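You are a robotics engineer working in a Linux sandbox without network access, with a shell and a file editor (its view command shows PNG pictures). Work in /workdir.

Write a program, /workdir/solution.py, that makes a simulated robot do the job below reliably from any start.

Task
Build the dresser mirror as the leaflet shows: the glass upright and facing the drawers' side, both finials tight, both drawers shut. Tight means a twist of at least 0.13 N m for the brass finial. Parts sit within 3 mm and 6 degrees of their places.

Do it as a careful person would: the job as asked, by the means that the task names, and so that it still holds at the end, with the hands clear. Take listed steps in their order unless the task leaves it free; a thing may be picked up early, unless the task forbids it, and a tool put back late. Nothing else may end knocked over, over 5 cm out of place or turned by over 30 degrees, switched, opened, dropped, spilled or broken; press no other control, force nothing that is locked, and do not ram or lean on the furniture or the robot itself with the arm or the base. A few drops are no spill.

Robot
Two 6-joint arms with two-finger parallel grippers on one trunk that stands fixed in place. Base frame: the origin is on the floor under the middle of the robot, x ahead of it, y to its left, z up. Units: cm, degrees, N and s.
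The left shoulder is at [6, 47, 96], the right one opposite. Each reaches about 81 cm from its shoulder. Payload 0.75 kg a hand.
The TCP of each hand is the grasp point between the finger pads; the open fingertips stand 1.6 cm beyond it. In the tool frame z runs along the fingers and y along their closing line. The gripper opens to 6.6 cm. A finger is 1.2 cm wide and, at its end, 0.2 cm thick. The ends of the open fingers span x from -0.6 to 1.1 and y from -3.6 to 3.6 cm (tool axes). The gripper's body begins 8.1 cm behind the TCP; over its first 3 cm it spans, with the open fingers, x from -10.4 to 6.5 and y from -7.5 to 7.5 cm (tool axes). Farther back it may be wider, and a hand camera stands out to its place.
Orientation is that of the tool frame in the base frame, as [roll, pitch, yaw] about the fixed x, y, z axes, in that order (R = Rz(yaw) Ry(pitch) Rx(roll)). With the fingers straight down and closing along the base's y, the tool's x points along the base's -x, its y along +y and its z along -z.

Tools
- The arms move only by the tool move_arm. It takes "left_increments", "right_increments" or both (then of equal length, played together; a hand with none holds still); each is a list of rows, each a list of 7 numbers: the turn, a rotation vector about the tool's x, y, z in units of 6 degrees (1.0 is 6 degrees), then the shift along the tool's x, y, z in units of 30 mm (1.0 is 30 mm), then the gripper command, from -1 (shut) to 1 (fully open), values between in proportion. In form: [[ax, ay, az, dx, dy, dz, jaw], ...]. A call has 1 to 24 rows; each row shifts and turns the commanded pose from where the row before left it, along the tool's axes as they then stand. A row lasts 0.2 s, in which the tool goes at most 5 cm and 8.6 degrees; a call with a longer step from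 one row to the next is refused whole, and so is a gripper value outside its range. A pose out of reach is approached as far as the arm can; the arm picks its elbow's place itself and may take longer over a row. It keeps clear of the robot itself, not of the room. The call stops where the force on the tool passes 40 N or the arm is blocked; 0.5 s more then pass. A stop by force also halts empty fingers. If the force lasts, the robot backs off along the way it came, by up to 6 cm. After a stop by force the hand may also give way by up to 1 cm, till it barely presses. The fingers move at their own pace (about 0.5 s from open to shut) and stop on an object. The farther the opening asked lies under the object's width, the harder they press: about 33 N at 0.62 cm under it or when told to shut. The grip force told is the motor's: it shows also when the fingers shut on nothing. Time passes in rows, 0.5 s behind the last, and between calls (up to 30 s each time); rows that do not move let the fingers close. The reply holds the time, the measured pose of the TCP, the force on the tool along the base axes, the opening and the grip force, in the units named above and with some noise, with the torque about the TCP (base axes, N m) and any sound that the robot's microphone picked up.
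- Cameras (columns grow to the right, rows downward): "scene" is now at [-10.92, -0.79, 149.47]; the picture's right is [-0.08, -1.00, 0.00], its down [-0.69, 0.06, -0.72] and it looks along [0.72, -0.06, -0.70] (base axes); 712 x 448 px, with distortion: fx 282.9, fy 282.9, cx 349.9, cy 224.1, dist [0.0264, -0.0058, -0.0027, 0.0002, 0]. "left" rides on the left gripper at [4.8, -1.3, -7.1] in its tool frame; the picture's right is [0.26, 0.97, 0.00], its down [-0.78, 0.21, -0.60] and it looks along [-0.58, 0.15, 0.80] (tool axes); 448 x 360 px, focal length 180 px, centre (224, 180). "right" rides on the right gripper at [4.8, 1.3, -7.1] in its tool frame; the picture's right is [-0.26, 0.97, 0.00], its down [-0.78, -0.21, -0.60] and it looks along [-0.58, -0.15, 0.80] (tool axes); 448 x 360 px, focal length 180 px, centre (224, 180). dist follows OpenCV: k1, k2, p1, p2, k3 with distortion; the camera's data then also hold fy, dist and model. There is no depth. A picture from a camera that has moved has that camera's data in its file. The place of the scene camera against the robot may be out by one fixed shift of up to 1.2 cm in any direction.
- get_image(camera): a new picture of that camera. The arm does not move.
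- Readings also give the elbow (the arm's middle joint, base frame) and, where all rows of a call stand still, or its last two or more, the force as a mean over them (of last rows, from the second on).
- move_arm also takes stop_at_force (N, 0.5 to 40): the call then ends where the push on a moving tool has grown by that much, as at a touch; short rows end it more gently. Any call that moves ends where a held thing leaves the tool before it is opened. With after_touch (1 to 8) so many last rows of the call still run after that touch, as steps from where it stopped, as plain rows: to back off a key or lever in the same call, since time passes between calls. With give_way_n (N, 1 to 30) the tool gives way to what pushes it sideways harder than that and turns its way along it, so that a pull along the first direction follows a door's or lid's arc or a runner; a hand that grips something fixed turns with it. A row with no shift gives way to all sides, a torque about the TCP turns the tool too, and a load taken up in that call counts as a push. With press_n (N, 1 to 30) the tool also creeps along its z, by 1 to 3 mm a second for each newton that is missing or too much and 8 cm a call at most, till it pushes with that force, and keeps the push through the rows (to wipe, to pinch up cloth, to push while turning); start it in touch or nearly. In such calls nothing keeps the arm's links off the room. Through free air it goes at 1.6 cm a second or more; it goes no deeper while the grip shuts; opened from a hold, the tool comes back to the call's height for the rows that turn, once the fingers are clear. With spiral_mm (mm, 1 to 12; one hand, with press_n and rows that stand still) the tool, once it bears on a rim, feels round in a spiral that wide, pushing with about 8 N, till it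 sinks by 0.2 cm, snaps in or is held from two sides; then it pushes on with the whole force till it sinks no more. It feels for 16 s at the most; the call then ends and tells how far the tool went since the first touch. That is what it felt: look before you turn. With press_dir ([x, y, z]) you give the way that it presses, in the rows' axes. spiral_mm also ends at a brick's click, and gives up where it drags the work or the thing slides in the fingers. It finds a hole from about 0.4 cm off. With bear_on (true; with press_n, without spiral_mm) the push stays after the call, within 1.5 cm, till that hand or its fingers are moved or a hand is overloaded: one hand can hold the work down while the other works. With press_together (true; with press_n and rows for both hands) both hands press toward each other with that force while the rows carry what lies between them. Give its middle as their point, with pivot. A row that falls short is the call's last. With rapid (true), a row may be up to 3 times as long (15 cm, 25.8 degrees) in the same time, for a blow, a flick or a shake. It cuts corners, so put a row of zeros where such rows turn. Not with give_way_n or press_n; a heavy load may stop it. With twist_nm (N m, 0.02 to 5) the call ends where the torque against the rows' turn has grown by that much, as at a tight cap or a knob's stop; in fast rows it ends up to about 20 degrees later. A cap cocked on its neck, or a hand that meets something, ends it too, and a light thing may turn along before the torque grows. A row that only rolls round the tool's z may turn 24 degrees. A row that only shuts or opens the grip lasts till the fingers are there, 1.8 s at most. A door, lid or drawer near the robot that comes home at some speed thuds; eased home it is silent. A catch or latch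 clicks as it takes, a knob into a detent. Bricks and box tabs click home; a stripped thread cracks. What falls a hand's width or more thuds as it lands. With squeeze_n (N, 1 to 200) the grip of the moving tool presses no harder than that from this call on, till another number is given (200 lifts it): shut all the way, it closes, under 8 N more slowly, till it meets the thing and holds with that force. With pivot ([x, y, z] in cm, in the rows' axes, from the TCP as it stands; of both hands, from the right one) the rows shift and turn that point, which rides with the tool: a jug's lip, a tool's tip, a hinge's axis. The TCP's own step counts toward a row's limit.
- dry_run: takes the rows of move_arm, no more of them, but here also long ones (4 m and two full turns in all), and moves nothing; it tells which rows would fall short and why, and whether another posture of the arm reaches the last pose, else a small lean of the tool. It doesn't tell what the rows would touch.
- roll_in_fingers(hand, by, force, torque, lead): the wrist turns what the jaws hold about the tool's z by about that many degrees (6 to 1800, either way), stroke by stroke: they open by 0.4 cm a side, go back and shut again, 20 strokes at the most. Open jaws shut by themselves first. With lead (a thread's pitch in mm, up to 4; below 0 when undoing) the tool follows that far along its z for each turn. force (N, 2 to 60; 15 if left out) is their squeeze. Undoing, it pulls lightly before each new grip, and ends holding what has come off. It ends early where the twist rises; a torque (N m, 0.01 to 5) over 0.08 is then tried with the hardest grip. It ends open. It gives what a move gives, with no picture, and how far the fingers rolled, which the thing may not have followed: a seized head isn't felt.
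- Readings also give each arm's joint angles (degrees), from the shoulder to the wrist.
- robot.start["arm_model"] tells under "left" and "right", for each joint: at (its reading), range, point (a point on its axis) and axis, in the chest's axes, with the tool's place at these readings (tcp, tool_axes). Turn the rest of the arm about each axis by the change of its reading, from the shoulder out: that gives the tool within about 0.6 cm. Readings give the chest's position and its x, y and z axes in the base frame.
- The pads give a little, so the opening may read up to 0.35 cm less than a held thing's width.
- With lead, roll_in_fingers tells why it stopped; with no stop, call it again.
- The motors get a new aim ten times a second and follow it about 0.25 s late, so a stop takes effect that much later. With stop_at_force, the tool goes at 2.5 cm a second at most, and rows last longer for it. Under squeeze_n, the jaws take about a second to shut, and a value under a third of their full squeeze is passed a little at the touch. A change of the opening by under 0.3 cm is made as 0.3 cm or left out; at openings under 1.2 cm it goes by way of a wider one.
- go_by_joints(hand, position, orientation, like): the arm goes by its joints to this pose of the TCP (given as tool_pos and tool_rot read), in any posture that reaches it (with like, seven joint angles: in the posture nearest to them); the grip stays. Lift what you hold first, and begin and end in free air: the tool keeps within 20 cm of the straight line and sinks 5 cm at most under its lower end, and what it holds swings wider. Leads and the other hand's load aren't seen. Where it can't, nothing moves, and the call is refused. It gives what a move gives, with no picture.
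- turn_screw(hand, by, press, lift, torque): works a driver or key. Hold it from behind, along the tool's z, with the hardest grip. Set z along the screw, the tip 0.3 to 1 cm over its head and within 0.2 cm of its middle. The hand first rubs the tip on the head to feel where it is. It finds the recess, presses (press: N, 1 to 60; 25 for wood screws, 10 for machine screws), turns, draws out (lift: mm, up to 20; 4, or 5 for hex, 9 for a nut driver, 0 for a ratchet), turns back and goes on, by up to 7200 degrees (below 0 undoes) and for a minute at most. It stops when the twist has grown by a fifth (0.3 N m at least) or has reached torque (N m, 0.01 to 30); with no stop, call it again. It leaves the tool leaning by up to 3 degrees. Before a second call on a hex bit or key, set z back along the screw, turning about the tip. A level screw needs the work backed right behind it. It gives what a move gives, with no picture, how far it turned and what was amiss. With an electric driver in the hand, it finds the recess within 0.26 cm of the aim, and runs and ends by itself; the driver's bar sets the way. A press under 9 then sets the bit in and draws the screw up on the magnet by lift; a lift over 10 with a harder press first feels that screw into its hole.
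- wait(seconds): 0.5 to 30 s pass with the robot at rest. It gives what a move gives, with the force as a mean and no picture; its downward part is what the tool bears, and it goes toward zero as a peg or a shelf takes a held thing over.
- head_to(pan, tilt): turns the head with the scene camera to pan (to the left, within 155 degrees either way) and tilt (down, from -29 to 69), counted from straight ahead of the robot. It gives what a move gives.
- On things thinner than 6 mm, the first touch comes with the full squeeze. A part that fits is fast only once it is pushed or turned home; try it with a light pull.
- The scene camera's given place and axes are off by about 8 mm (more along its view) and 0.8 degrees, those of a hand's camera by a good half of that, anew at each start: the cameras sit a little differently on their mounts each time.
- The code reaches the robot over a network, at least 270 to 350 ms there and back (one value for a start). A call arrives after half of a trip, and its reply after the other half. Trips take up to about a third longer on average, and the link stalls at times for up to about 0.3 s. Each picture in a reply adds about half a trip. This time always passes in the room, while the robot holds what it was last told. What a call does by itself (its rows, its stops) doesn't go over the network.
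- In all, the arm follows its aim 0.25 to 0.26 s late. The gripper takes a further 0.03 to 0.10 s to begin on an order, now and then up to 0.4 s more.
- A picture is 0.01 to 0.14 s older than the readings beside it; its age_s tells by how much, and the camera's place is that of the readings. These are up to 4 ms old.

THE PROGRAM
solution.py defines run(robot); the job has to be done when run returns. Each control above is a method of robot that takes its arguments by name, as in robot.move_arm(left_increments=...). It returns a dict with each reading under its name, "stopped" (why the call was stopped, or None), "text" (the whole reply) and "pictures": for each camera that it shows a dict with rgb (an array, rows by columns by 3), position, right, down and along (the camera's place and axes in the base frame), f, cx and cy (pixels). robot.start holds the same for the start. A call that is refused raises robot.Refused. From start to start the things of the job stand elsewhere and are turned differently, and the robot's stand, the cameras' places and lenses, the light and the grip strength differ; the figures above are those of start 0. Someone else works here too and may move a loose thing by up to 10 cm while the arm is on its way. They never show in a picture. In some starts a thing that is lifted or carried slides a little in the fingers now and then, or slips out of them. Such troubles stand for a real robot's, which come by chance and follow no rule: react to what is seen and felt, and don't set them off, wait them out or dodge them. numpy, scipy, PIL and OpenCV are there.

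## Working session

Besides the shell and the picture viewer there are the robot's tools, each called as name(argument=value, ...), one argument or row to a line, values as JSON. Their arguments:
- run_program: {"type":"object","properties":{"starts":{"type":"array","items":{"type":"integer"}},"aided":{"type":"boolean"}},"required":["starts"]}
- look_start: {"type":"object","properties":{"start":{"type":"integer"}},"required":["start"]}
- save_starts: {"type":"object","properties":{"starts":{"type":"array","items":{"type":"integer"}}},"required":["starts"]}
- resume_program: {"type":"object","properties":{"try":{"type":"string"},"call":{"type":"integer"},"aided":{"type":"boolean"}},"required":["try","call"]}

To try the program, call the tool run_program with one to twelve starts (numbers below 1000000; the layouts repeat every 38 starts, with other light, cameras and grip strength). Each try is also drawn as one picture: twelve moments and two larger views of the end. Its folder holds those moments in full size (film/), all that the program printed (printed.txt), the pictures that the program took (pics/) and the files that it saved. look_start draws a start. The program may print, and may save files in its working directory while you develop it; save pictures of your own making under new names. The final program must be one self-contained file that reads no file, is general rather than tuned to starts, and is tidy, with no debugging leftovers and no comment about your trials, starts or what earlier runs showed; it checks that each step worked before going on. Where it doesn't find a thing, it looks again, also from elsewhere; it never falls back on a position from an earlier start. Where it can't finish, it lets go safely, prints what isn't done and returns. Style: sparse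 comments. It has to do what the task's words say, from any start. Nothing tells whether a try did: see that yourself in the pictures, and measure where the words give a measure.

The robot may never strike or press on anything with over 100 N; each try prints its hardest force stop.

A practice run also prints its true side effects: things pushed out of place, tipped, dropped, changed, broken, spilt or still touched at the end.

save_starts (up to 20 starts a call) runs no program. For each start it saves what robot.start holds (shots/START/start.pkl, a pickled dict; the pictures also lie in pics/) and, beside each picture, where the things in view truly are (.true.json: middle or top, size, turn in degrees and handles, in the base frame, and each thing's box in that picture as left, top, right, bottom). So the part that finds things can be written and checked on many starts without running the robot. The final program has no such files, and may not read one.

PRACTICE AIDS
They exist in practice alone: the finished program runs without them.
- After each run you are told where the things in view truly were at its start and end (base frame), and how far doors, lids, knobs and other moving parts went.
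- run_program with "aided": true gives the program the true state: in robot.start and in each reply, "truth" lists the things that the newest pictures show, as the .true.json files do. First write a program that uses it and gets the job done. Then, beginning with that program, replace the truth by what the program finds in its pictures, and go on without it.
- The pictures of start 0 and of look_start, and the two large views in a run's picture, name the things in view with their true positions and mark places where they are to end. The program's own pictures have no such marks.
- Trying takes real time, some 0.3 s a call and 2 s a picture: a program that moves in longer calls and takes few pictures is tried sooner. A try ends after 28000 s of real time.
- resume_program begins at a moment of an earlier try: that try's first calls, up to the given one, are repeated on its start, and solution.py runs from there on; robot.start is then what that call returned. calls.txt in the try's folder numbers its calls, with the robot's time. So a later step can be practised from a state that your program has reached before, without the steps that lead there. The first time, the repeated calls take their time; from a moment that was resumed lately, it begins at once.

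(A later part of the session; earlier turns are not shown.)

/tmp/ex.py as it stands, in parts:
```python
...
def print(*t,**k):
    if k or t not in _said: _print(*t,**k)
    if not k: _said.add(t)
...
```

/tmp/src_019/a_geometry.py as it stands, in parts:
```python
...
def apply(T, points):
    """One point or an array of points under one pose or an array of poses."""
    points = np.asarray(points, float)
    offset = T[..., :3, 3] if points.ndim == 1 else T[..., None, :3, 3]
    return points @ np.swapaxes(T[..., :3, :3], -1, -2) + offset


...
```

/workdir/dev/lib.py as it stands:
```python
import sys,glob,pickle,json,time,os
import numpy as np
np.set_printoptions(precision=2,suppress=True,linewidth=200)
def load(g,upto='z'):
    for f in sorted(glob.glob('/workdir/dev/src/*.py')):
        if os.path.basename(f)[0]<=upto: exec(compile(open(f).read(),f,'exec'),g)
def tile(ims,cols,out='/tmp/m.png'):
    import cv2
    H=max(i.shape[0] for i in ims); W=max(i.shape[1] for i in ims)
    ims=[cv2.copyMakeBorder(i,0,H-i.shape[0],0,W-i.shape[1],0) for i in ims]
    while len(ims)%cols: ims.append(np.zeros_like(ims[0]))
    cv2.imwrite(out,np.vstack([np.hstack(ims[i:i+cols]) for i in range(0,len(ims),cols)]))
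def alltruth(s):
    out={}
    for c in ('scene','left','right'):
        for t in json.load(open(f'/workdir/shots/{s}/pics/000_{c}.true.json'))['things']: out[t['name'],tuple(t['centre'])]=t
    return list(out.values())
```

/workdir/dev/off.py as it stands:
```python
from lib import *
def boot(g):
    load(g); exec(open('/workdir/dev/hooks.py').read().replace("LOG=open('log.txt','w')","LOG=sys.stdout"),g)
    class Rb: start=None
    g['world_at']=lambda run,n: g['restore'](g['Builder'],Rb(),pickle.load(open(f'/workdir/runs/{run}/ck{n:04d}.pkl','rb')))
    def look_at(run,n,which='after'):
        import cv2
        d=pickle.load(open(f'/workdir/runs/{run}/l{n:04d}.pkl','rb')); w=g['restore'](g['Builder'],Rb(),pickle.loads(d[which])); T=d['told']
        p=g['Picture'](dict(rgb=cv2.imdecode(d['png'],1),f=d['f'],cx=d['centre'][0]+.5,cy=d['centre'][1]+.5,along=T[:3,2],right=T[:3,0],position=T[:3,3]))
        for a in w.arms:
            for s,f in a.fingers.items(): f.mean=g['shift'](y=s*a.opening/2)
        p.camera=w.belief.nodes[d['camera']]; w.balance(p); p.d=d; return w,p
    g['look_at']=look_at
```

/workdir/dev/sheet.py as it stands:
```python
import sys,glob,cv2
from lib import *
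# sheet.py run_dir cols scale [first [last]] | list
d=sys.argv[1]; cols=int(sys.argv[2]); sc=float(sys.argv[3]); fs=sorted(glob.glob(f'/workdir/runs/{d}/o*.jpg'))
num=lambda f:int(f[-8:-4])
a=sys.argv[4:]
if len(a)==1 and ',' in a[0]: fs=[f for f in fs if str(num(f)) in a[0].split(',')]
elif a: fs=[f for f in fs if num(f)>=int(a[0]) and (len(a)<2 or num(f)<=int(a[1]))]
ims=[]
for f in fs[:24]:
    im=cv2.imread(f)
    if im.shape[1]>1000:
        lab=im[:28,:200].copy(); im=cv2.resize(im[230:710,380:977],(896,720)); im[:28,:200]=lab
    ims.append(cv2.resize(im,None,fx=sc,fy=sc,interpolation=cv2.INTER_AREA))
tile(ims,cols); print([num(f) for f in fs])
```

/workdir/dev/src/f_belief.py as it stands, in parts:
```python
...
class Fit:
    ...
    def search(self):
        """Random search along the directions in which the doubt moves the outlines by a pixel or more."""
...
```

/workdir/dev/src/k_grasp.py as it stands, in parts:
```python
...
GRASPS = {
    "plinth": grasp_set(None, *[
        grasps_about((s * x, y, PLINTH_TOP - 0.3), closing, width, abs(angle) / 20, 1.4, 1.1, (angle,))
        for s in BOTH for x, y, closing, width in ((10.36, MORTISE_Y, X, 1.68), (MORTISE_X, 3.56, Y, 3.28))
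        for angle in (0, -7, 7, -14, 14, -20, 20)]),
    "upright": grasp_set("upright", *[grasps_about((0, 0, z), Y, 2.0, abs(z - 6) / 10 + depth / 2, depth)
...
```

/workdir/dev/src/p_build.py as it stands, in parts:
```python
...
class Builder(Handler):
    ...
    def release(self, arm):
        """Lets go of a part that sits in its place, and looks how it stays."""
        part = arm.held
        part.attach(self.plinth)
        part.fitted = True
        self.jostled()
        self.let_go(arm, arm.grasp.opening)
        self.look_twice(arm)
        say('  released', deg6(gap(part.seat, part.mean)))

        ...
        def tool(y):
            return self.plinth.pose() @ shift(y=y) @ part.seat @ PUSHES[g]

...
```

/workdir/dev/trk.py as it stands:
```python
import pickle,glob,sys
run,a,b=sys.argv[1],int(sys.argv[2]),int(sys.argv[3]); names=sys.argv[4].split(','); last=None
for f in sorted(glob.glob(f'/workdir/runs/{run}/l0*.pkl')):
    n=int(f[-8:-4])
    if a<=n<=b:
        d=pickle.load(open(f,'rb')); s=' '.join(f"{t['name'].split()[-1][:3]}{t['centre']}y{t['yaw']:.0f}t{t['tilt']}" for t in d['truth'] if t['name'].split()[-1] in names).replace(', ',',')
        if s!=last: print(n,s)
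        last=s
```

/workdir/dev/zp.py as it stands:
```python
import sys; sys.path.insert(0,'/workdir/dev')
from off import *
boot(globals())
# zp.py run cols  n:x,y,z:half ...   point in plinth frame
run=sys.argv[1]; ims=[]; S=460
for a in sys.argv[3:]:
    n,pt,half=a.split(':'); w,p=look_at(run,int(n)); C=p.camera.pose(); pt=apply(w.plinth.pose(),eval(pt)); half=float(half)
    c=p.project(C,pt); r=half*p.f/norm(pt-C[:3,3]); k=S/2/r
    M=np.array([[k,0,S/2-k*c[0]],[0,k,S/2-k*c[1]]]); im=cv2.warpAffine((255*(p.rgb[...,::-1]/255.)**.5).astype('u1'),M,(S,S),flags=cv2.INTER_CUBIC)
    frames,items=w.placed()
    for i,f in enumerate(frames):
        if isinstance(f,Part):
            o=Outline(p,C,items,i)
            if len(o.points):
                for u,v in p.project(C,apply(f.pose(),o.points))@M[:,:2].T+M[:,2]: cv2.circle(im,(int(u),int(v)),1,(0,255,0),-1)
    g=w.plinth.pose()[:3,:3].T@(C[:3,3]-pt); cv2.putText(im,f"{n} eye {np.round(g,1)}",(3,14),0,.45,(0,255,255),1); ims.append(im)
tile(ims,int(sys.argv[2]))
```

```bash
cd /workdir/dev; python3 zp.py 030_start15 3 172:8.8,1.2,5.8:3 177:8.8,1.2,5.8:3 188:8.8,1.2,5.8:3 206:8.8,1.2,5.8:3 222:8.8,1.2,5.8:3 178:8.8,1.2,5.8:4; python3 trk.py 030_start15 166 340 upright
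```

```text
166 upr[47.0,8.6,89.1]y-92t0 upr[46.4,-9.1,93.6]y89t1
169 upr[47.0,8.6,89.1]y-92t0 upr[46.5,-9.1,93.6]y89t1
171 upr[47.0,8.6,89.1]y-92t0 upr[46.0,-9.5,91.1]y89t7
177 upr[47.0,8.6,89.1]y-92t0 upr[46.6,-9.2,91.1]y89t3
181 upr[47.0,8.6,89.1]y-92t0 upr[46.8,-8.9,92.5]y89t0
183 upr[47.0,8.6,89.1]y-92t0 upr[46.0,-9.7,91.7]y89t7
188 upr[47.0,8.6,89.1]y-92t0 upr[46.6,-9.2,91.1]y90t3
192 upr[47.0,8.6,89.1]y-92t0 upr[46.6,-9.0,92.3]y90t0
194 upr[47.0,8.6,89.1]y-92t0 upr[46.0,-9.6,91.5]y90t7
199 upr[47.0,8.6,89.1]y-92t0 upr[46.7,-9.2,91.1]y90t2
203 upr[47.0,8.6,89.1]y-92t0 upr[46.9,-8.9,91.5]y90t0
204 upr[47.0,8.6,89.1]y-92t0 upr[46.9,-8.9,91.4]y90t0
206 upr[47.0,8.6,89.1]y-92t0 upr[46.9,-9.1,91.1]y90t0
210 upr[47.0,8.6,89.1]y-92t0 upr[46.5,-9.0,91.5]y90t0
213 upr[47.0,8.6,89.1]y-92t0 upr[46.5,-9.1,91.1]y90t0
217 upr[47.0,8.6,89.1]y-92t0 upr[46.7,-9.1,92.8]y90t0
219 upr[47.0,8.6,89.1]y-92t0 upr[46.7,-9.1,91.6]y89t0
220 upr[47.0,8.6,89.1]y-92t0 upr[46.7,-9.1,91.5]y90t0
222 upr[47.0,8.6,89.1]y-92t0 upr[46.7,-9.2,91.1]y90t1
223 upr[47.0,8.6,89.1]y-92t0 upr[46.7,-9.2,91.0]y90t1
228 upr[47.0,8.6,89.1]y-92t0 upr[49.5,49.6,79.3]y94t91
234 upr[47.0,8.6,89.1]y-92t0 upr[49.4,49.7,75.1]y-71t90
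259 upr[47.0,8.6,89.1]y-92t0 upr[49.4,49.6,78.9]y13t90
262 upr[47.0,8.6,89.1]y-92t0 upr[43.7,-2.5,86.0]y86t88
268 upr[47.0,8.6,89.1]y-92t0 upr[43.7,-2.6,81.8]y149t90
278 upr[47.0,8.6,89.1]y-92t0 upr[43.6,-2.6,85.3]y33t90
280 upr[47.0,8.6,89.1]y-92t0 upr[46.7,-9.0,93.9]y179t2
283 upr[47.0,8.6,89.1]y-92t0 upr[46.6,-9.1,94.0]y179t2
285 upr[47.0,8.6,89.1]y-92t0 upr[47.3,-8.3,91.5]y179t7
291 upr[47.0,8.6,89.1]y-92t0 upr[47.3,-8.8,90.2]y179t3
292 upr[47.0,8.6,89.1]y-92t0 upr[47.3,-8.9,90.2]y179t3
294 upr[47.0,8.6,89.1]y-92t0 upr[47.1,-8.9,89.2]y179t2
299 upr[47.0,8.6,89.1]y-92t0 upr[46.8,-8.9,89.1]y179t0
330 upr[47.0,8.6,89.2]y-92t0 upr[46.8,-9.1,89.2]y179t1
331 upr[46.9,8.6,89.2]y-92t0 upr[46.7,-9.1,89.2]y180t1
334 upr[47.0,8.6,89.1]y-92t0 upr[46.8,-9.0,89.1]y180t0
339 upr[47.0,8.6,89.2]y-92t0 upr[46.7,-9.1,89.2]y180t1
```

View /tmp/m.png

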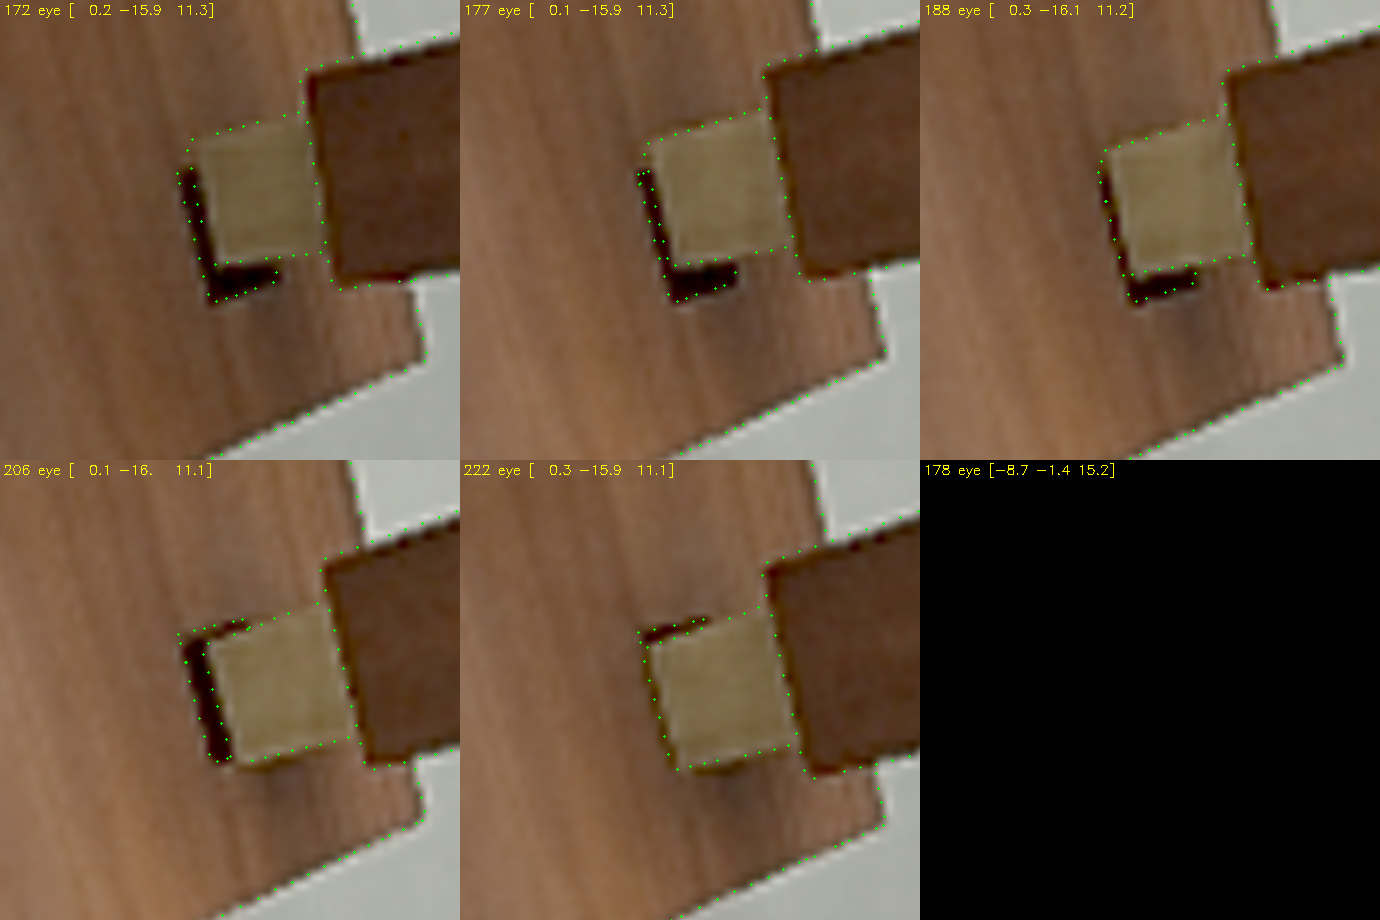

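```bash
cd /workdir/dev; cat > /tmp/u1.py <<'E'
import sys,re,glob; sys.path.insert(0,'/workdir/dev')
from off import *
boot(globals())
G=GRASPS['upright']
for f in sorted(glob.glob('/workdir/runs/0[23]*/log.txt')):
    cur=None
    for l in open(f):
        m=re.search(r'plan (\w+) (\w+) (\d+) cost (\S+) take (\S+) (\w+)',l)
        if m or 'TROUBLE' in l or 'released' in l:
            if cur and cur[-1]: print(*cur)
            cur=None
        if m and m[1]=='upright' and m[6]=='direct':
            g=int(m[3]); p=apply(G.tool[g],G.pinch[g]); cur=[f.split('/')[-2],m[2],g,'z',round(p[2],1),'dir',np.round(G.tool[g][:3,2],1),m[4],[]]
        if cur and ' misfit' in l: cur[-1].append(l.split('misfit')[1].strip().replace(' ',''))
E
OMP_NUM_THREADS=1 python3 /tmp/u1.py | grep '^030\|^02[6-9]' | cut -c1-220
```

```text
030_start0 right 92 z 7.0 dir [-1.   0.  -0.3] 1.4 ['[[-0.01,0.1,1.39]]', '[[-0.03,0.03,0.15]]']
030_start0 left 140 z 10.0 dir [-0.7  0.  -0.7] 1.4 ['[[-0.04,0.08,1.94]]', '[[0.08,0.06,1.05]]', '[[0.09,0.09,0.06]]']
030_start15 right 90 z 7.0 dir [-0.9  0.  -0.5] 1.5 ['[[-0.03,-0.0,1.09]]', '[[-0.04,0.02,0.1]]']
030_start15 left 140 z 10.0 dir [-0.7  0.  -0.7] 2.8 ['[[-0.35,0.08,2.01]]', '[[-0.29,-0.01,2.0]]', '[[-0.13,0.25,2.04]]', '[[0.13,0.25,2.03]]', '[[0.1,-0.23,2.05]]', '[[0.1,-0.05,1.94]]']
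030_start15 right 261 z 6.0 dir [ 0.  -1.  -0.3] 1.6 ['[[0.1,0.63,1.27]]', '[[0.15,0.93,0.08]]']
030_start17 right 92 z 7.0 dir [-1.   0.  -0.3] 1.4 ['[[-0.07,0.01,1.17]]', '[[-0.09,0.04,0.24]]']
030_start17 left 140 z 10.0 dir [-0.7  0.  -0.7] 1.2 ['[[-0.51,-0.1,2.09]]', '[[0.02,0.04,1.4]]', '[[0.08,0.06,0.08]]']
030_start21 right 92 z 7.0 dir [-1.   0.  -0.3] 1.4 ['[[-0.03,-0.04,1.16]]', '[[-0.06,0.03,0.09]]']
030_start21 left 140 z 10.0 dir [-0.7  0.  -0.7] 1.4 ['[[0.1,0.05,1.84]]', '[[0.09,0.04,1.58]]', '[[0.08,0.04,0.07]]']
030_start25 right 92 z 7.0 dir [-1.   0.  -0.3] 1.4 ['[[-0.11,0.01,1.32]]', '[[-0.15,0.02,0.17]]']
030_start25 left 140 z 10.0 dir [-0.7  0.  -0.7] 1.9 ['[[0.01,-0.03,1.06]]', '[[0.04,-0.0,0.09]]']
030_start26 right 92 z 7.0 dir [-1.   0.  -0.3] 1.4 ['[[-0.06,0.0,1.29]]', '[[-0.15,0.06,0.17]]']
030_start26 left 140 z 10.0 dir [-0.7  0.  -0.7] 1.2 ['[[0.07,0.02,0.83]]', '[[0.08,0.01,0.14]]']
030_start31 right 92 z 7.0 dir [-1.   0.  -0.3] 1.4 ['[[-0.07,0.01,1.09]]', '[[-0.07,0.03,0.1]]']
030_start31 left 140 z 10.0 dir [-0.7  0.  -0.7] 1.1 ['[[0.02,0.03,1.17]]', '[[0.09,0.09,0.08]]']
030_start35 right 92 z 7.0 dir [-1.   0.  -0.3] 1.4 ['[[-0.05,0.03,1.01]]', '[[-0.06,0.06,0.06]]']
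030_start35 left 140 z 10.0 dir [-0.7  0.  -0.7] 2.1 ['[[0.1,0.04,0.93]]', '[[0.02,0.04,0.11]]']
030_start4 right 92 z 7.0 dir [-1.   0.  -0.3] 1.4 ['[[-0.03,0.01,1.17]]', '[[-0.06,0.04,0.12]]']
030_start4 left 140 z 10.0 dir [-0.7  0.  -0.7] 1.1 ['[[0.02,0.0,0.99]]', '[[0.05,0.0,0.08]]']
030_start5 right 92 z 7.0 dir [-1.   0.  -0.3] 1.4 ['[[-0.07,0.02,1.48]]', '[[-0.08,0.01,0.24]]']
030_start5 left 140 z 10.0 dir [-0.7  0.  -0.7] 1.3 ['[[0.02,0.02,0.97]]', '[[0.06,0.05,0.06]]']
```

```bash
cd /workdir/dev; grep -n "TROUBLE\|find \|plan \|noplan" ../runs/030_start25/log.txt | cut -d: -f2- | cut -c1-170 | head -60
```

```text
[8] find plinth True [(84, 1.0), (78, 0.85), (54, 0.61)] [51.32  6.04 78.22]  pli err[ 0.4 -1.1  0.4] t0 0.5s
[8] find mirror True [(124, 0.98)] [ 60.44 -11.07  82.01]  mir err[ 0.3 -1.1  0. ] t0 0.2s
[8] find upright True [(89, 0.94), (81, 0.88)] [43.74 38.19 76.81]  upr err[ 0.5 -1.   0. ] t90 0.2s
[8] find upright True [(81, 0.88), (0, 0.91)] [37.76 38.09 76.81]  upr err[ 0.6 -1.   0. ] t90 0.2s
[8] find rail True [(121, 0.98), (83, 0.59), (81, 0.57)] [34.03 12.89 76.71]  rai err[ 0.4 -0.8  0. ] t0 0.4s
[17] find plinth True [(225, 0.98), (162, 0.77), (-74, 0.19)] [50.56  7.23 78.12]  pli err[-0.3  0.1  0.3] t0 1.3s
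[17] find mirror True [(299, 0.91)] [59.79 -9.84 81.92]  mir err[-0.3  0.2 -0.1] t0 0.3s
[17] find upright True [(206, 0.94), (151, 0.95)] [36.83 39.23 76.71]  upr err[-0.4  0.1 -0.1] t90 0.4s
[17] find upright True [(151, 0.95), (0, 0.9)] [42.79 39.33 76.71]  upr err[-0.4  0.1 -0.1] t90 0.4s
[17] find rail True [(249, 0.94), (110, 0.49), (44, 0.35)] [33.22 13.96 76.62]  rai err[-0.4  0.3 -0.1] t0 1.2s
[17] find drawer True [(263, 0.88), (179, 0.64), (163, 0.59)] [39.34 -4.7  76.57]  dra err[-0.4  0.2 -0.1] t0 1.3s
[17] find drawer True [(124, 0.91), (0, 0.61), (0, 0.3)] [54.84 40.84 76.56]  dra err[-0.4  0.1 -0.1] t0 1.4s
[17] find finial False [(11, 0.78), (11, 0.63), (9, 0.74)] [0.   0.   1.85]  2.0s
[17] find finial False [(15, 0.74), (13, 0.66), (10, 0.76)] [0.   0.   1.85]  2.1s
[17] find finial True [(12, 0.74), (11, 0.71), (9, 0.82)] [ 34.09 -14.87  76.03]  fin err[-0.4  0.2 -0.1] t90 2.2s
[17] find finial False [] [0.   0.   1.85]  0.7s
[22] find finial False [] [0.   0.   1.85]  0.7s
[22] find finial False [] [0.   0.   1.85]  0.7s
[27] find finial True [(11, 0.94), (11, 0.96), (10, 0.91)] [ 67.43 -10.53  75.84]  fin err[-1.1 -0.1  0.6] t90 1.8s
[27] plan rail left 0 cost 4.0 take 0.0 spot [46.04 64.84 73.94]
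[47] plan drawer right 0 cost 5.3 take 0.7 spot [ 43.17 -37.85  74.02]
[87] plan upright left 94 cost 6.7 take 0.7 spot [38.5  11.7  81.79]
[106] plan upright right 92 cost 1.4 take 1.4 direct
[137] plan upright left 93 cost 7.2 take 0.7 spot [54.91 28.16 76.02]
[155] plan upright left 140 cost 1.9 take 1.9 direct
[193] find finial False [(7, 0.73), (7, 0.84), (6, 0.75)] [ 67.48 -10.46  75.98]  1.5s
[193] find finial True [(10, 0.72), (8, 0.78), (7, 0.68)] [ 67.99 -10.64  75.65]  fin err[-0.5 -0.2  0.4] t90 1.5s
[193] plan mirror right 326 cost 0.7 take 0.6 direct
[228] plan rail left 6 cost 0.0 take 0.0 direct
[263] find finial True [(33, 0.86), (26, 0.84), (9, 0.53)] [ 34.34 -14.9   76.02]  fin err[-0.4  0.2 -0.1] t90 1.2s
[263] plan finial right 10 cost 0.7 take 0.7 direct
[350] find finial False [(12, 0.64), (7, 0.71), (2, 0.56)] [ 68.01 -10.4   75.16]  1.1s
[350] TROUBLE the finial is not where it was
[353] find finial False [(8, 0.74), (6, 0.73), (4, 0.68)] [ 68.01 -10.4   75.16]  1.7s
[353] find finial True [(8, 0.71), (6, 0.74), (0, 0.64)] [ 67.89 -10.59  75.61]  fin err[-0.6 -0.2  0.4] t90 1.9s
[355] find finial False [(4, 0.67), (3, 0.61), (2, 0.59)] [ 67.64 -10.87  75.49]  1.1s
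[355] TROUBLE the finial is not where it was
[368] find drawer False [(121, 0.62), (108, 0.61), (13, 0.49)] [ 46.27 -38.48  75.83]  5.4s
[368] find drawer False [(0, 0.09), (0, 0.11), (0, 0.06)] [54.86 40.97 76.67]  5.8s
[368] find finial False [(0, 0.84), (0, 0.91), (0, 0.91)] [ 67.62 -10.78  75.43]  1.2s
[368] find drawer False [(0, 0.13), (0, 0.09), (0, 0.19)] [ 46.27 -38.48  75.83]  5.8s
[368] find drawer False [(0, 0.26), (0, 0.07), (0, 0.43)] [54.86 40.97 76.67]  5.9s
[368] find finial False [(0, 0.8), (0, 0.83), (0, 0.88)] [ 67.62 -10.78  75.43]  0.8s
[372] find drawer True [(220, 0.93), (210, 0.93), (156, 0.73)] [54.75 41.03 76.9 ]  dra err[-0.5  0.4  0.2] t0 5.4s
[372] find drawer False [(7, 0.33), (5, 0.44), (2, 0.51)] [54.87 40.96 76.67]  2.4s
[372] find finial False [(0, 0.72), (0, 0.9), (0, 0.93)] [ 67.63 -10.8   75.44]  1.1s
[372] find drawer False [(6, 0.3), (0, 0.39), (0, 0.4)] [54.87 40.96 76.67]  2.6s
[372] find finial True [(2, 0.87), (1, 0.87), (0, 0.76)] [67.06 -9.91 75.92]  fin err[-1.4  0.5  0.7] t90 1.2s
[376] find drawer False [(16, 0.42), (15, 0.45), (15, 0.48)] [54.86 40.91 76.68]  4.1s
[376] find drawer False [(15, 0.44), (14, 0.44), (13, 0.42)] [54.86 40.91 76.68]  4.1s
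[381] find drawer False [(0, 0.21), (0, 0.18), (0, 0.22)] [54.84 40.92 76.68]  7.8s
[381] find drawer False [(0, 0.21), (0, 0.18), (0, 0.07)] [54.84 40.92 76.68]  5.9s
[386] find drawer False [(0, 0.18), (0, 0.13), (0, 0.22)] [54.85 40.94 76.67]  6.0s
[386] find drawer False [(0, 0.16), (0, 0.17), (0, 0.18)] [54.85 40.94 76.67]  6.2s
[391] find drawer False [(0, 0.28), (0, 0.25), (0, 0.22)] [54.84 40.92 76.67]  5.8s
[391] find drawer False [(0, 0.2), (0, 0.28), (0, 0.22)] [54.84 40.92 76.67]  5.2s
[396] find drawer False [(0, 0.11), (0, 0.06), (0, 0.08)] [54.86 40.92 76.67]  6.8s
[396] find drawer False [(0, 0.11), (0, 0.05), (0, 0.0)] [54.86 40.92 76.67]  5.8s
[399] find finial True [(10, 0.88), (8, 0.82), (3, 0.69)] [68.31 -9.88 75.08]  fin err[-0.2  0.5 -0.1] t90 1.2s
[399] noplan finial [68.31 -9.88 75.08] take inf give 0.0
```

```bash
cd /workdir/dev; python3 trk.py 030_start25 0 60 finial,board | head; python3 trk.py 030_start31 0 700 drawer,board | head; ls ../shots | tr '\n' ' '; python3 sheet.py 030_start25 2 0.8 26,27,350,399
```

```text
10 fin[34.5,-15.1,76.1]y76t90 boa[48.2,14.8,75.2]y-89t0
27 fin[34.5,-15.1,76.1]y76t90 fin[68.5,-10.4,75.2]y-170t90 boa[48.2,14.8,75.2]y-89t0
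38 fin[34.7,-15.1,76.1]y-7t90 fin[68.5,-10.4,75.2]y-170t90 boa[48.2,14.8,75.2]y-89t0
41 fin[34.7,-15.1,76.1]y-7t90 fin[68.5,-10.4,75.2]y-170t90
50 fin[34.7,-15.1,76.1]y-7t90 boa[48.2,14.8,75.2]y-89t0
60 fin[34.7,-15.1,76.1]y-7t90
10 dra[66.3,15.9,76.3]y129t5 dra[36.4,4.1,76.7]y90t0 boa[45.8,15.5,75.2]y-92t0
44 dra[66.3,15.9,76.3]y129t5 dra[36.4,4.1,76.7]y90t0
53 dra[66.3,15.9,76.3]y129t5 dra[35.3,-1.8,76.7]y83t0 boa[45.8,15.5,75.2]y-92t0
84 dra[66.3,15.9,76.3]y129t5 dra[35.3,-1.9,80.5]y83t0 boa[45.8,15.5,75.2]y-92t0
87 dra[66.3,15.9,76.3]y129t5 dra[54.8,-32.5,79.7]y-66t2
93 dra[66.3,15.9,76.3]y129t5 dra[54.4,-32.9,75.8]y-67t0
97 dra[66.3,15.9,76.3]y129t5 dra[54.4,-32.9,75.8]y-67t0 boa[45.8,15.5,75.2]y-92t0
134 dra[66.3,15.9,76.3]y129t5 dra[54.4,-32.9,75.8]y-67t0 boa[45.7,15.5,75.2]y-92t0
179 dra[66.3,15.9,76.3]y129t5 dra[54.4,-32.9,75.8]y-67t0 boa[45.8,15.5,75.2]y-92t0
318 dra[66.3,15.9,76.3]y129t5 dra[54.4,-32.9,75.8]y-67t0
0 1 10 11 12 13 14 15 16 17 18 19 2 20 21 22 23 24 25 26 27 28 29 3 30 31 32 33 34 35 36 37 4 5 6 7 8 9 [26, 27, 350, 399]
```

View /tmp/m.png

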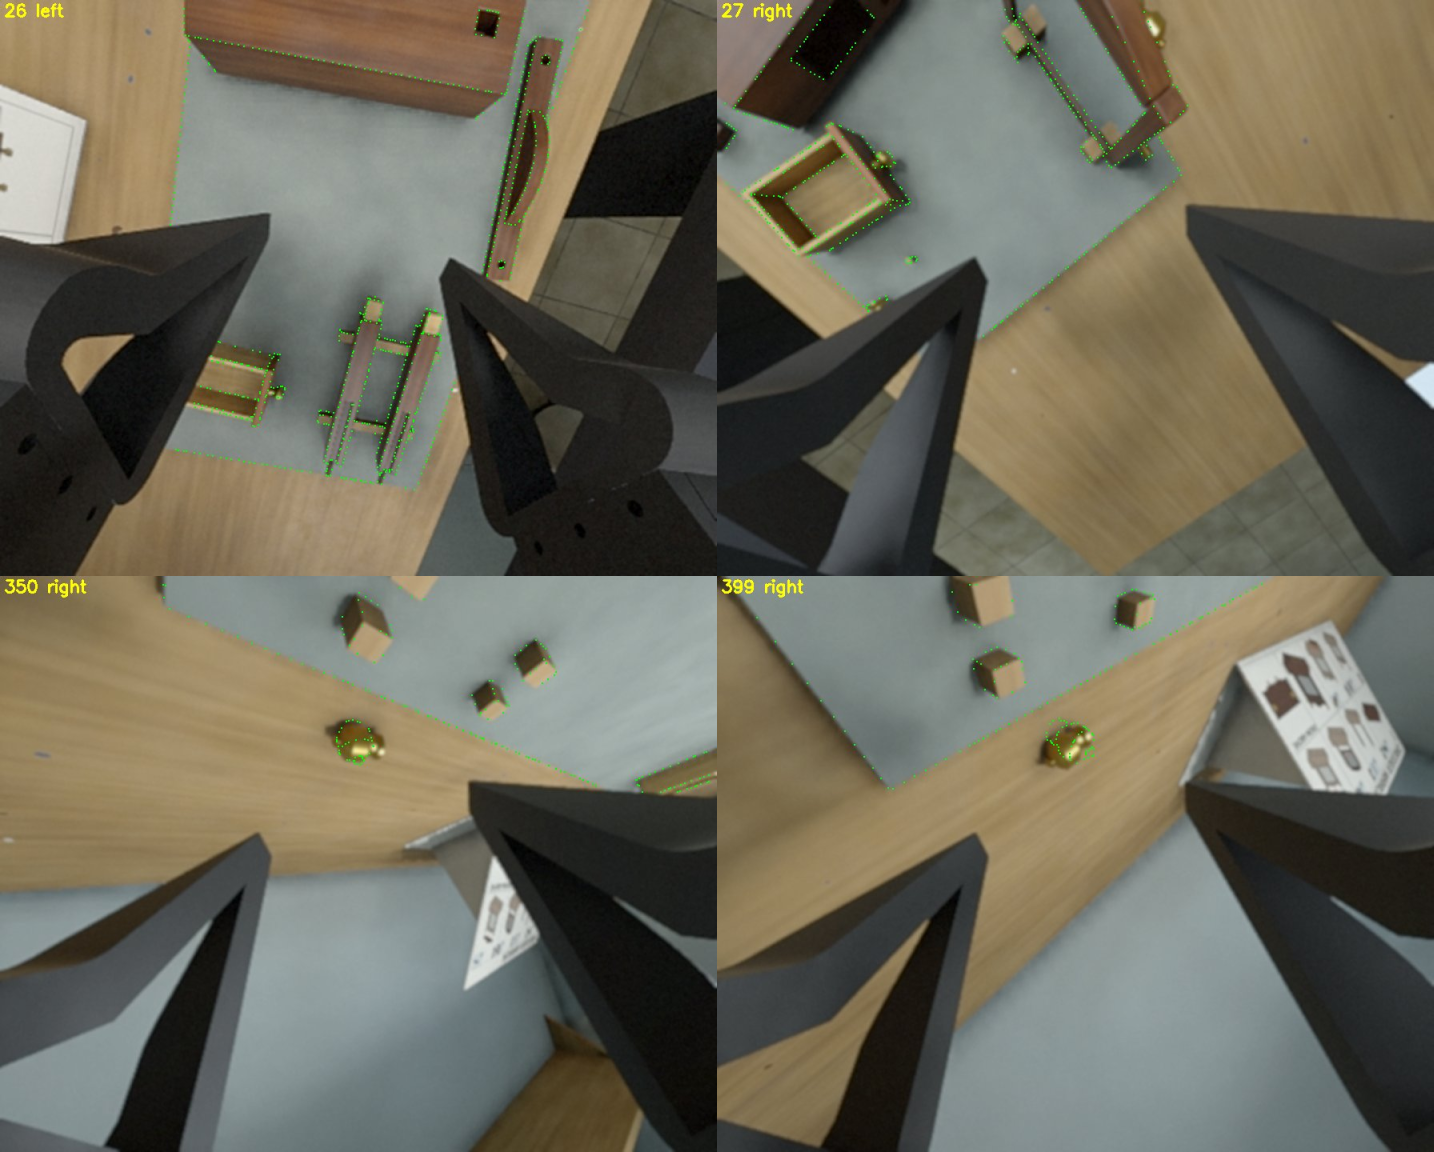

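```bash
cd /workdir/dev; cat > /tmp/u2.py <<'E'
import json,glob,numpy as np,math
for s in range(38):
    T={}
    for f in glob.glob(f'/workdir/shots/{s}/**/*.true.json',recursive=True):
        d=json.load(open(f)); d=d if isinstance(d,list) else d.get('things',d)
        for t in d: T[(t['name'],tuple(t['centre']))]=t
    b=[t for t in T.values() if 'board' in t['name']][0]; a=math.radians(b['yaw']); R=np.array([[math.cos(a),-math.sin(a)],[math.sin(a),math.cos(a)]])
    out=f"{s:2d} B{b['centre'][0]:.0f},{b['centre'][1]:.0f} "
    for k in('finial','drawer','rail'):
        ts=[t for t in T.values() if t['name'].endswith(k)]
        for t in ts:
            c=np.array(t['centre']); l=R.T@(c[:2]-b['centre'][:2]); r=min(np.hypot(c[0]-6,c[1]-47),np.hypot(c[0]-6,c[1]+47))
            fl=('*' if r>62 else '')+('T' if c[2]<{'finial':75.9,'drawer':76.6,'rail':76.6}[k] else '')
            out+=f"{k[0]}({l[0]:.0f},{l[1]:.0f})r{r:.0f}{fl} "
        if len(ts)<(1 if k=='rail' else 2): out+=k[0]+'??? '
    print(out)
E
python3 /tmp/u2.py
```

```text
 0 B53,5 f(-4,-14)r50 f(14,-6)r56 d(-20,8)r59 d(21,-4)r53 r(32,6)r57 
 1 B47,0 f(26,-13)r35 f(31,-11)r34 d(-21,7)r55 d(11,-10)r48 r(34,-0)r43 
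 2 B47,5 f(24,-15)r38 f(18,-15)r43 d(-22,12)r56 d(7,-13)r53 r(24,1)r51 
 3 B53,5 f(-2,-12)r53 f(27,-6)r48 d(-23,8)r57 d(29,-15)r40 r(16,4)r63* 
 4 B47,-0 f(31,-15)r30 f(10,-4)r52 d(-25,10)r57 d(-1,-12)r54 r(23,-6)r42 
 5 B52,10 f(-2,-15)r47 f(26,-15)r44 d(-22,10)r58 d(15,-12)r54 r(27,5)r59 
 6 B51,5 f(12,-4)r58 f(33,8)r54 d(-20,6)r57 d(18,-9)r49 r(25,2)r54 
 7 B47,15 f(25,-16)r45 f(12,-14)r52 d(-19,13)r56 d(18,-9)r54 r(34,1)r51 
 8 B52,1 f(14,-0)r57 f(32,-15)r36 d(-25,13)r63* d(11,-12)r50 r(34,2)r51 
 9 B53,5 f(33,-5)r46 f(30,-14)r40 d(-24,14)r62* d(12,-12)r53 r(23,-4)r53 
10 B52,10 f(-0,-12)r50 f(19,-3)r58 d(-15,9)r59 d(18,-11)r53 r(25,2)r57 
11 B46,7 f(0,-12)r49 f(34,-3)r41 d(-19,7)r52 d(20,-6)r47 r(25,3)r50 
12 B46,5 f(24,-15)r38 f(29,-14)r35 d(-24,6)r50 d(18,-9)r46 r(25,3)r51 
13 B52,-5 f(28,-12)r37 f(34,-15)r32 d(-27,12)r63* d(16,-11)r44 r(25,2)r51 
14 B47,1 f(-5,-12)r50 f(32,-10)r35 d(-22,11)r57 d(22,-13)r38 r(25,3)r49 
15 B57,0 f(-4,-14)r56 f(33,-15)r39 d(-22,7)r63* d(24,-15)r43 r(20,-1)r56 
16 B47,6 f(26,-15)r37 f(33,4)r49 d(-23,7)r51 d(19,-13)r44 r(1,-14)r50 
17 B52,15 f(-1,-14)r44 f(32,-12)r45 d(-26,7)r53 d(23,-7)r56 r(31,6)r61 
18 B52,6 f(25,-14)r42 f(11,-10)r55 d(-20,13)r63* d(18,-9)r50 r(25,2)r56 
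19 B43,3 f(9,-13)r48 f(27,-15)r32 d(-18,7)r51 d(19,-9)r42 r(23,4)r49 
20 B52,16 f(33,-11)r46 f(25,-14)r49 d(-21,13)r58 d(1,-14)r45 r(25,2)r62* 
21 B47,-5 f(27,-13)r32 f(12,-15)r39 d(-25,6)r55 d(-3,-14)r52 r(23,2)r47 
22 B42,0 f(4,-14)r48 f(16,0)r47 d(-25,12)r53 d(13,-10)r43 r(34,3)r41 
23 B42,5 f(11,-15)r46 f(25,-6)r40 d(-26,11)r50 d(18,-9)r43 r(25,2)r47 
24 B44,0 f(8,-13)r47 f(25,-4)r42 d(-26,12)r54 d(12,-5)r49 r(25,2)r47 
25 B48,15 f(30,-14)r43 f??? d(-26,7)r50 d(20,-9)r54 r(1,-15)r43 
26 B52,7 f(12,-9)r56 f(9,-16)r54 d(-24,12)r60 d(21,-13)r47 r(25,2)r57 
27 B48,-3 f(12,-16)r41 f(24,-15)r34 d(-23,8)r57 d(1,-12)r52 r(24,-1)r45 
28 B47,10 f(14,-9)r54 f(15,-3)r57 d(-18,12)r56 d(20,-16)r44 r(25,2)r54 
29 B47,5 f(3,-13)r53 f(11,-9)r52 d(-26,6)r50 d(23,-16)r38 r(34,3)r48 
30 B43,11 f(29,-12)r38 f(19,-2)r52 d(-21,6)r46 d(11,-10)r54 r(34,5)r48 
31 B46,16 f(32,-11)r41 f(15,6)r64* d(-1,20)r68*T d(12,-9)r53 r(20,-5)r54 
32 B52,6 f(28,-12)r42 f(28,-7)r47 d(-22,12)r60 d(-2,-14)r50 r(19,-9)r50 
33 B46,11 f(29,-5)r46 f(9,-4)r58 d(-19,12)r55 d(4,-12)r49 r(25,2)r54 
34 B47,15 f(9,-13)r50 f(30,-16)r41 d(-5,19)r66*T d(-0,-16)r40 r(25,2)r57 
35 B42,-5 f(16,-3)r42 f(8,-15)r40 d(-19,7)r54 d(-4,-12)r51 r(33,7)r44 
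36 B48,5 f(10,-7)r54 f(31,-14)r35 d(-27,12)r55 d(-1,-15)r50 r(25,2)r52 
37 B51,1 f(18,-10)r47 f(31,-13)r36 d(-23,8)r58 d(6,-14)r52 r(25,3)r53 
```

```bash
cd /workdir/dev/src; cat d_robot.py e_vision.py
```

```text
# ---------------------------------------------------------------- the robot's build

SIDES = {"left": 1, "right": -1}
LOWER = np.radians([-175, -104, 2, -175, -105, -175])
UPPER = np.radians([175, 70, 178, 175, 126, 175])
SHOULDER, ELBOW, FOREARM, HAND = np.array([6.0, 47.0, 96.0]), np.array([5.955, 0, 30.0]), 30.0, 19.975
FLANGE = pose(rot(Y * 90 * DEG), (HAND, 0, 0))
FULL_OPENING = 6.6


def links(side, q):
    """Frames behind the six joints and the tool's frame, for one or many sets of joint angles."""
    q = np.moveaxis(np.asarray(q, float), -1, 0)
    steps = [shift(*SHOULDER * (1, side, 1)) @ spins(2, -side * q[0]), spins(1, q[1]),
             shift(*ELBOW) @ spins(1, q[2] - 90 * DEG), shift(FOREARM) @ spins(0, -side * q[3]),
             spins(1, q[4]), spins(0, -side * q[5]), FLANGE]
    return list(itertools.accumulate(steps, np.matmul))


def forward(side, q):
    return links(side, q)[-1]


def inverse(side, T):
    """Joint angles with the wrist bent forward, for one or many tool poses; NaN where out of reach."""
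    w = T[..., :3, 3] - HAND * T[..., :3, 2] - SHOULDER * (1, side, 1)
    yaw, out, up = np.arctan2(w[..., 1], w[..., 0]), np.hypot(w[..., 0], w[..., 1]), w[..., 2]
    upper, span = norm(ELBOW), np.hypot(out, up)
    cosine = (upper ** 2 + span ** 2 - FOREARM ** 2) / (2 * upper * span)
    lean = np.arctan2(out, up) - np.arccos(np.clip(cosine, -1, 1))
    slope = np.arctan2(out - upper * np.sin(lean), up - upper * np.cos(lean))
    shoulder = lean - math.atan2(ELBOW[0], ELBOW[2])
    M = inv(spins(2, yaw) @ spins(1, slope - 90 * DEG)) @ T @ inv(FLANGE)
    q = np.stack([-side * yaw, shoulder, slope - shoulder, -side * np.arctan2(M[..., 1, 0], -M[..., 2, 0]),
                  np.arccos(np.clip(M[..., 0, 0], -1, 1)), -side * np.arctan2(M[..., 0, 1], M[..., 0, 2])], axis=-1)
    return np.where((cosine < 1)[..., None], q, np.nan)


def screws(side, q):
    """Twist of the tool about the base's origin for each joint, as columns."""
    frames = links(side, q)
    axes = np.array([sign * T[:3, k] for T, k, sign in zip(frames, (2, 1, 1, 0, 1, 0), (-side, 1, 1, -side, 1, -side))])
    return np.hstack([np.cross([T[:3, 3] for T in frames[:6]], axes), axes]).T


def posture_change(a, b):
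    return np.abs(a - b) @ (1, 1, 1, 1, 1, 0.05)


def camera_mount(side):
    return pose(frame([-0.5765, 0.153 * side, 0.803], [0.256 * side, 0.9665, 0]), (4.84, -1.22 * side, -7.14))


def finger_shape(s):
    """The finger on side s of the tool's y, with the jaws shut."""
    tip = [(0.15, -0.11 * s, 1.94), (0.81, -0.11 * s, 1.65), (0.81, 0.01 * s, 1.65), (0.15, 0.01 * s, 1.94)]
    root = [(-1.82, 0.43 * s, -3.5), (1.83, 0.43 * s, -3.5), (1.83, 2.34 * s, -3.5), (-1.82, 2.34 * s, -3.5)]
    return Shape([Solid(tip, root, ROBOT)])


def knuckle_shape(s):
    side_view = [(-1.9, -3.2), (1.8, -3.2), (2.4, -4.4), (2.5, -5.2), (2.2, -8.1), (-2.4, -8.1), (-2.4, -5.4)]
    return Shape([Solid(*[[(x, s * y, z) for x, z in side_view] for y in (0.35, 2.7)], ROBOT)], 10)


FINGERS = {s: finger_shape(s) for s in BOTH}
KNUCKLES = {s: knuckle_shape(s) for s in BOTH}
HAND_BOXES = [(-2.7, 2.7, -7.5, 7.5, -11.1, -8.1), (2.7, 6.5, -3.2, 3.2, -10.5, -6.2),
              (-11.5, -2.7, -2.3, 2.3, -15, -9.0), (-2.7, 2.7, -2.7, 2.7, -22, -11.1)]
FOREARM_BOX, UPPER_ARM_BOX = (-32, 2, -3.5, 3.5, -3.5, 3.5), (-3, 8, -4, 4, -3, 33)
HAND_SHAPE = Shape([s for b in HAND_BOXES for s in box(*b, ROBOT)], 10)
FOREARM_SHAPE = Shape(box(*FOREARM_BOX, ROBOT), 10)


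# ---------------------------------------------------------------- pictures

DIRECTIONS = 12
GREY, RED, BUFF, YELLOW, ANY = range(5)
HUE = np.array([ANY, RED, BUFF, YELLOW, GREY, BUFF, RED, ANY, GREY])


def soft_step(x):
    return 0.5 + 0.5 * np.tanh(x)


class Picture:
    def __init__(self, data):
        self.rgb, self.f = data["rgb"], data["f"]
        self.centre = np.array([data["cx"], data["cy"]]) - 0.5
        self.told = pose(frame(data["along"], data["right"]), data["position"])
        self.height, self.width = self.rgb.shape[:2]
        if "dist" in data:
            lens, ideal = [np.array([[self.f, 0, self.centre[0]], [0, fy, self.centre[1]], [0, 0, 1]])
                           for fy in (data["fy"], self.f)]
            maps = cv2.initUndistortRectifyMap(lens, data["dist"], None, ideal, (self.width, self.height), cv2.CV_32F)
            self.rgb = cv2.remap(self.rgb, *maps, cv2.INTER_CUBIC, borderMode=cv2.BORDER_REPLICATE)
        self.smooth = cv2.GaussianBlur(self.rgb.astype(np.float32), (0, 0), 0.6)
        self.edge_maps, self.hues = self.oriented_edges(), None

    def sort_colours(self, white):
        """How likely each pixel is grey, red, buff or yellow, given the colour of the grey board."""
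        L = np.log(cv2.GaussianBlur(self.smooth, (0, 0), 0.5) / np.float32(white) + 0.04)
        a, b = L[..., 0] - L[..., 1], L[..., 1] - L[..., 2]
        angle = np.arctan2(a, b) / DEG
        red, yellow = soft_step((angle - 43) / 4), soft_step((24.5 - angle) / 3)
        vivid = soft_step((a + b - 0.32 + 0.1 * red) / 0.08)
        self.hues = np.array([1 - vivid, vivid * red, vivid * (1 - red - yellow), vivid * yellow, 0 * a])

    def contrast(self, uv, inward, hue):
        """How much more of the hue lies just inside each edge point than just outside."""
        return self.hues[(hue, *self.pixels(uv + 1.6 * inward))] - self.hues[(hue, *self.pixels(uv - 1.6 * inward))]

    def evidence(self, uv, direction, inward, hue):
        return self.edge_maps[(direction, *self.pixels(uv))] + 0.4 * self.contrast(uv, inward, hue)

    def oriented_edges(self):
        """For each direction, how clearly an edge with that normal passes each pixel, from 0 to 1."""
        gx, gy = [cv2.Sobel(self.smooth, cv2.CV_32F, *d, scale=1 / 8) for d in ((1, 0), (0, 1))]
        level = (cv2.blur(self.smooth.mean(2), (5, 5)) + 30) ** 2
        xx, xy, yy = [cv2.GaussianBlur((a * b).sum(2), (0, 0), 0.8) / level for a, b in ((gx, gx), (gx, gy), (gy, gy))]
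        maps = []
        for k in range(DIRECTIONS):
            c, s = math.cos(k * math.pi / DIRECTIONS), math.sin(k * math.pi / DIRECTIONS)
            across = c * c * xx + 2 * c * s * xy + s * s * yy
            v = np.maximum(across - 4 * (xx + yy - across), 0)
            maps.append(cv2.GaussianBlur(v / (v + 0.08 ** 2), (0, 0), 1.0))
        return np.array(maps)

    def project(self, camera, points):
        local = apply(inv(camera), points)
        return local[..., :2] / np.maximum(local[..., 2:], 0.5) * self.f + self.centre

    def rays(self, camera, uv):
        d = np.column_stack([(uv - self.centre) / self.f, np.ones(len(uv))])
        return d / np.linalg.norm(d, axis=1, keepdims=True) @ camera[:3, :3].T

    def contains(self, uv, margin=4):
        return ((uv > margin) & (uv < (self.width - 1 - margin, self.height - 1 - margin))).all(-1)

    def pixels(self, uv):
        """Row and column indices."""
        return (np.clip(uv[..., 1] + 0.5, 0, self.height - 1).astype(int),
                np.clip(uv[..., 0] + 0.5, 0, self.width - 1).astype(int))

    def pixel_jacobian(self, camera, points):
        """How each point's pixel moves with a twist of the point: points x 2 x 6."""
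        local = apply(inv(camera), points)
        depth = local[:, 2, None, None]
        g = self.f / depth * np.concatenate([np.tile(np.eye(2), (len(local), 1, 1)), -local[:, :2, None] / depth], 2)
        g = g @ camera[:3, :3].T
        return np.concatenate([g, np.cross(points[:, None], g)], 2)

    def nearest_edge(self, uv, normal, hue, spread):
        """Offset along each inward normal to the likeliest edge in the picture, and its weight from 0 to 1."""
        reach = math.ceil(2.5 * spread) + 1
        steps = np.arange(-reach, reach + 0.1, 0.5)
        line = uv[:, None] + steps[:, None] * normal[:, None]
        tangent = normal[:, None, ::-1] * (1, -1)
        colours = np.mean([cv2.remap(self.smooth, (line + a * tangent).astype(np.float32), None, cv2.INTER_LINEAR,
                                     borderMode=cv2.BORDER_REPLICATE) for a in (-1.2, 0, 1.2)], axis=0)
        level = ndimage.uniform_filter1d(colours.mean(2), 9, axis=1)[:, 1:-1] + 30
        slope = np.linalg.norm(colours[:, 2:] - colours[:, :-2], axis=2) / level
        before, here, after, steps = slope[:, :-2], slope[:, 1:-1], slope[:, 2:], steps[2:-2]
        weight = ((here >= before) & (here > after)) * here ** 2 / (here ** 2 + 0.1 ** 2)
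        contrast = self.contrast(line[:, 2:-2], normal[:, None], hue[:, None])
        weight = weight * np.exp(-0.5 * (steps / spread) ** 2) * np.clip(0.5 + contrast, 0, 1)
        best = np.arange(len(uv)), weight.argmax(1)
        fraction = (before - after)[best] / np.minimum((before - 2 * here + after)[best], -1e-6)
        return steps[best[1]] + 0.25 * np.clip(fraction, -1, 1), weight[best]


class Outline:
    """The visible edge points of item number k among the placed shapes."""

    def __init__(self, picture, camera, items, k):
        shape, T = items[k]
        eye = camera[:3, 3]
        i = shape.outline(apply(inv(T), eye))
        points = apply(T, shape.points[i])
        uv = picture.project(camera, points)
        tangent = picture.project(camera, points + 0.02 * shape.tangents[i] @ T[:3, :3].T) - uv
        tangent /= np.linalg.norm(tangent, axis=1, keepdims=True) + 1e-9
        ok = picture.contains(uv) & ((points - eye) @ camera[:3, 2] > 1)
        i, uv, distance = i[ok], uv[ok], np.linalg.norm(points[ok] - eye, axis=1)
        normal = tangent[ok, ::-1] * (-1, 1)
        rays = picture.rays(camera, np.vstack([uv + a * normal for a in (-0.4, 0.4, -3, 3)]))
        depth, material, facing, owner = [a.reshape(4, len(i), *a.shape[1:]) for a in cast(items, eye, rays)]
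        slack = 0.08 + 2.5 * distance / picture.f + 0.3 * ~shape.sharp[i]
        inner = (owner[:2] == k) & (np.abs(depth[:2] - distance) < slack)
        own = inner.any(0) & (depth[:2].min(0) > distance - slack)
        silhouette = material[0] != material[1]
        if shape.solids[0].material == ROBOT:
            ok = own & silhouette
        else:
            crease = ((facing[0] * facing[1]).sum(1) < 0.75) | (np.abs(depth[0] - depth[1]) > 2 * slack)
            ok = own & (silhouette | crease) & (material != ROBOT).all(0)
        direction = np.round(np.arctan2(normal[:, 1], normal[:, 0]) / math.pi * DIRECTIONS).astype(int) % DIRECTIONS
        cell = np.column_stack([np.floor(uv / 2), direction // 3])
        ok = np.flatnonzero(ok)[np.unique(cell[ok], axis=0, return_index=True)[1]]
        self.points, self.direction = shape.points[i[ok]], direction[ok]
        self.normal = np.where(inner[1, ok, None], normal[ok], -normal[ok])
        self.clearness = np.where(silhouette[ok], 1, 0.3)
        hues = HUE[material[:2, ok]]
        self.hue = np.where(hues[0] == hues[1], ANY, np.where(inner[1, ok], hues[1], hues[0]))
```

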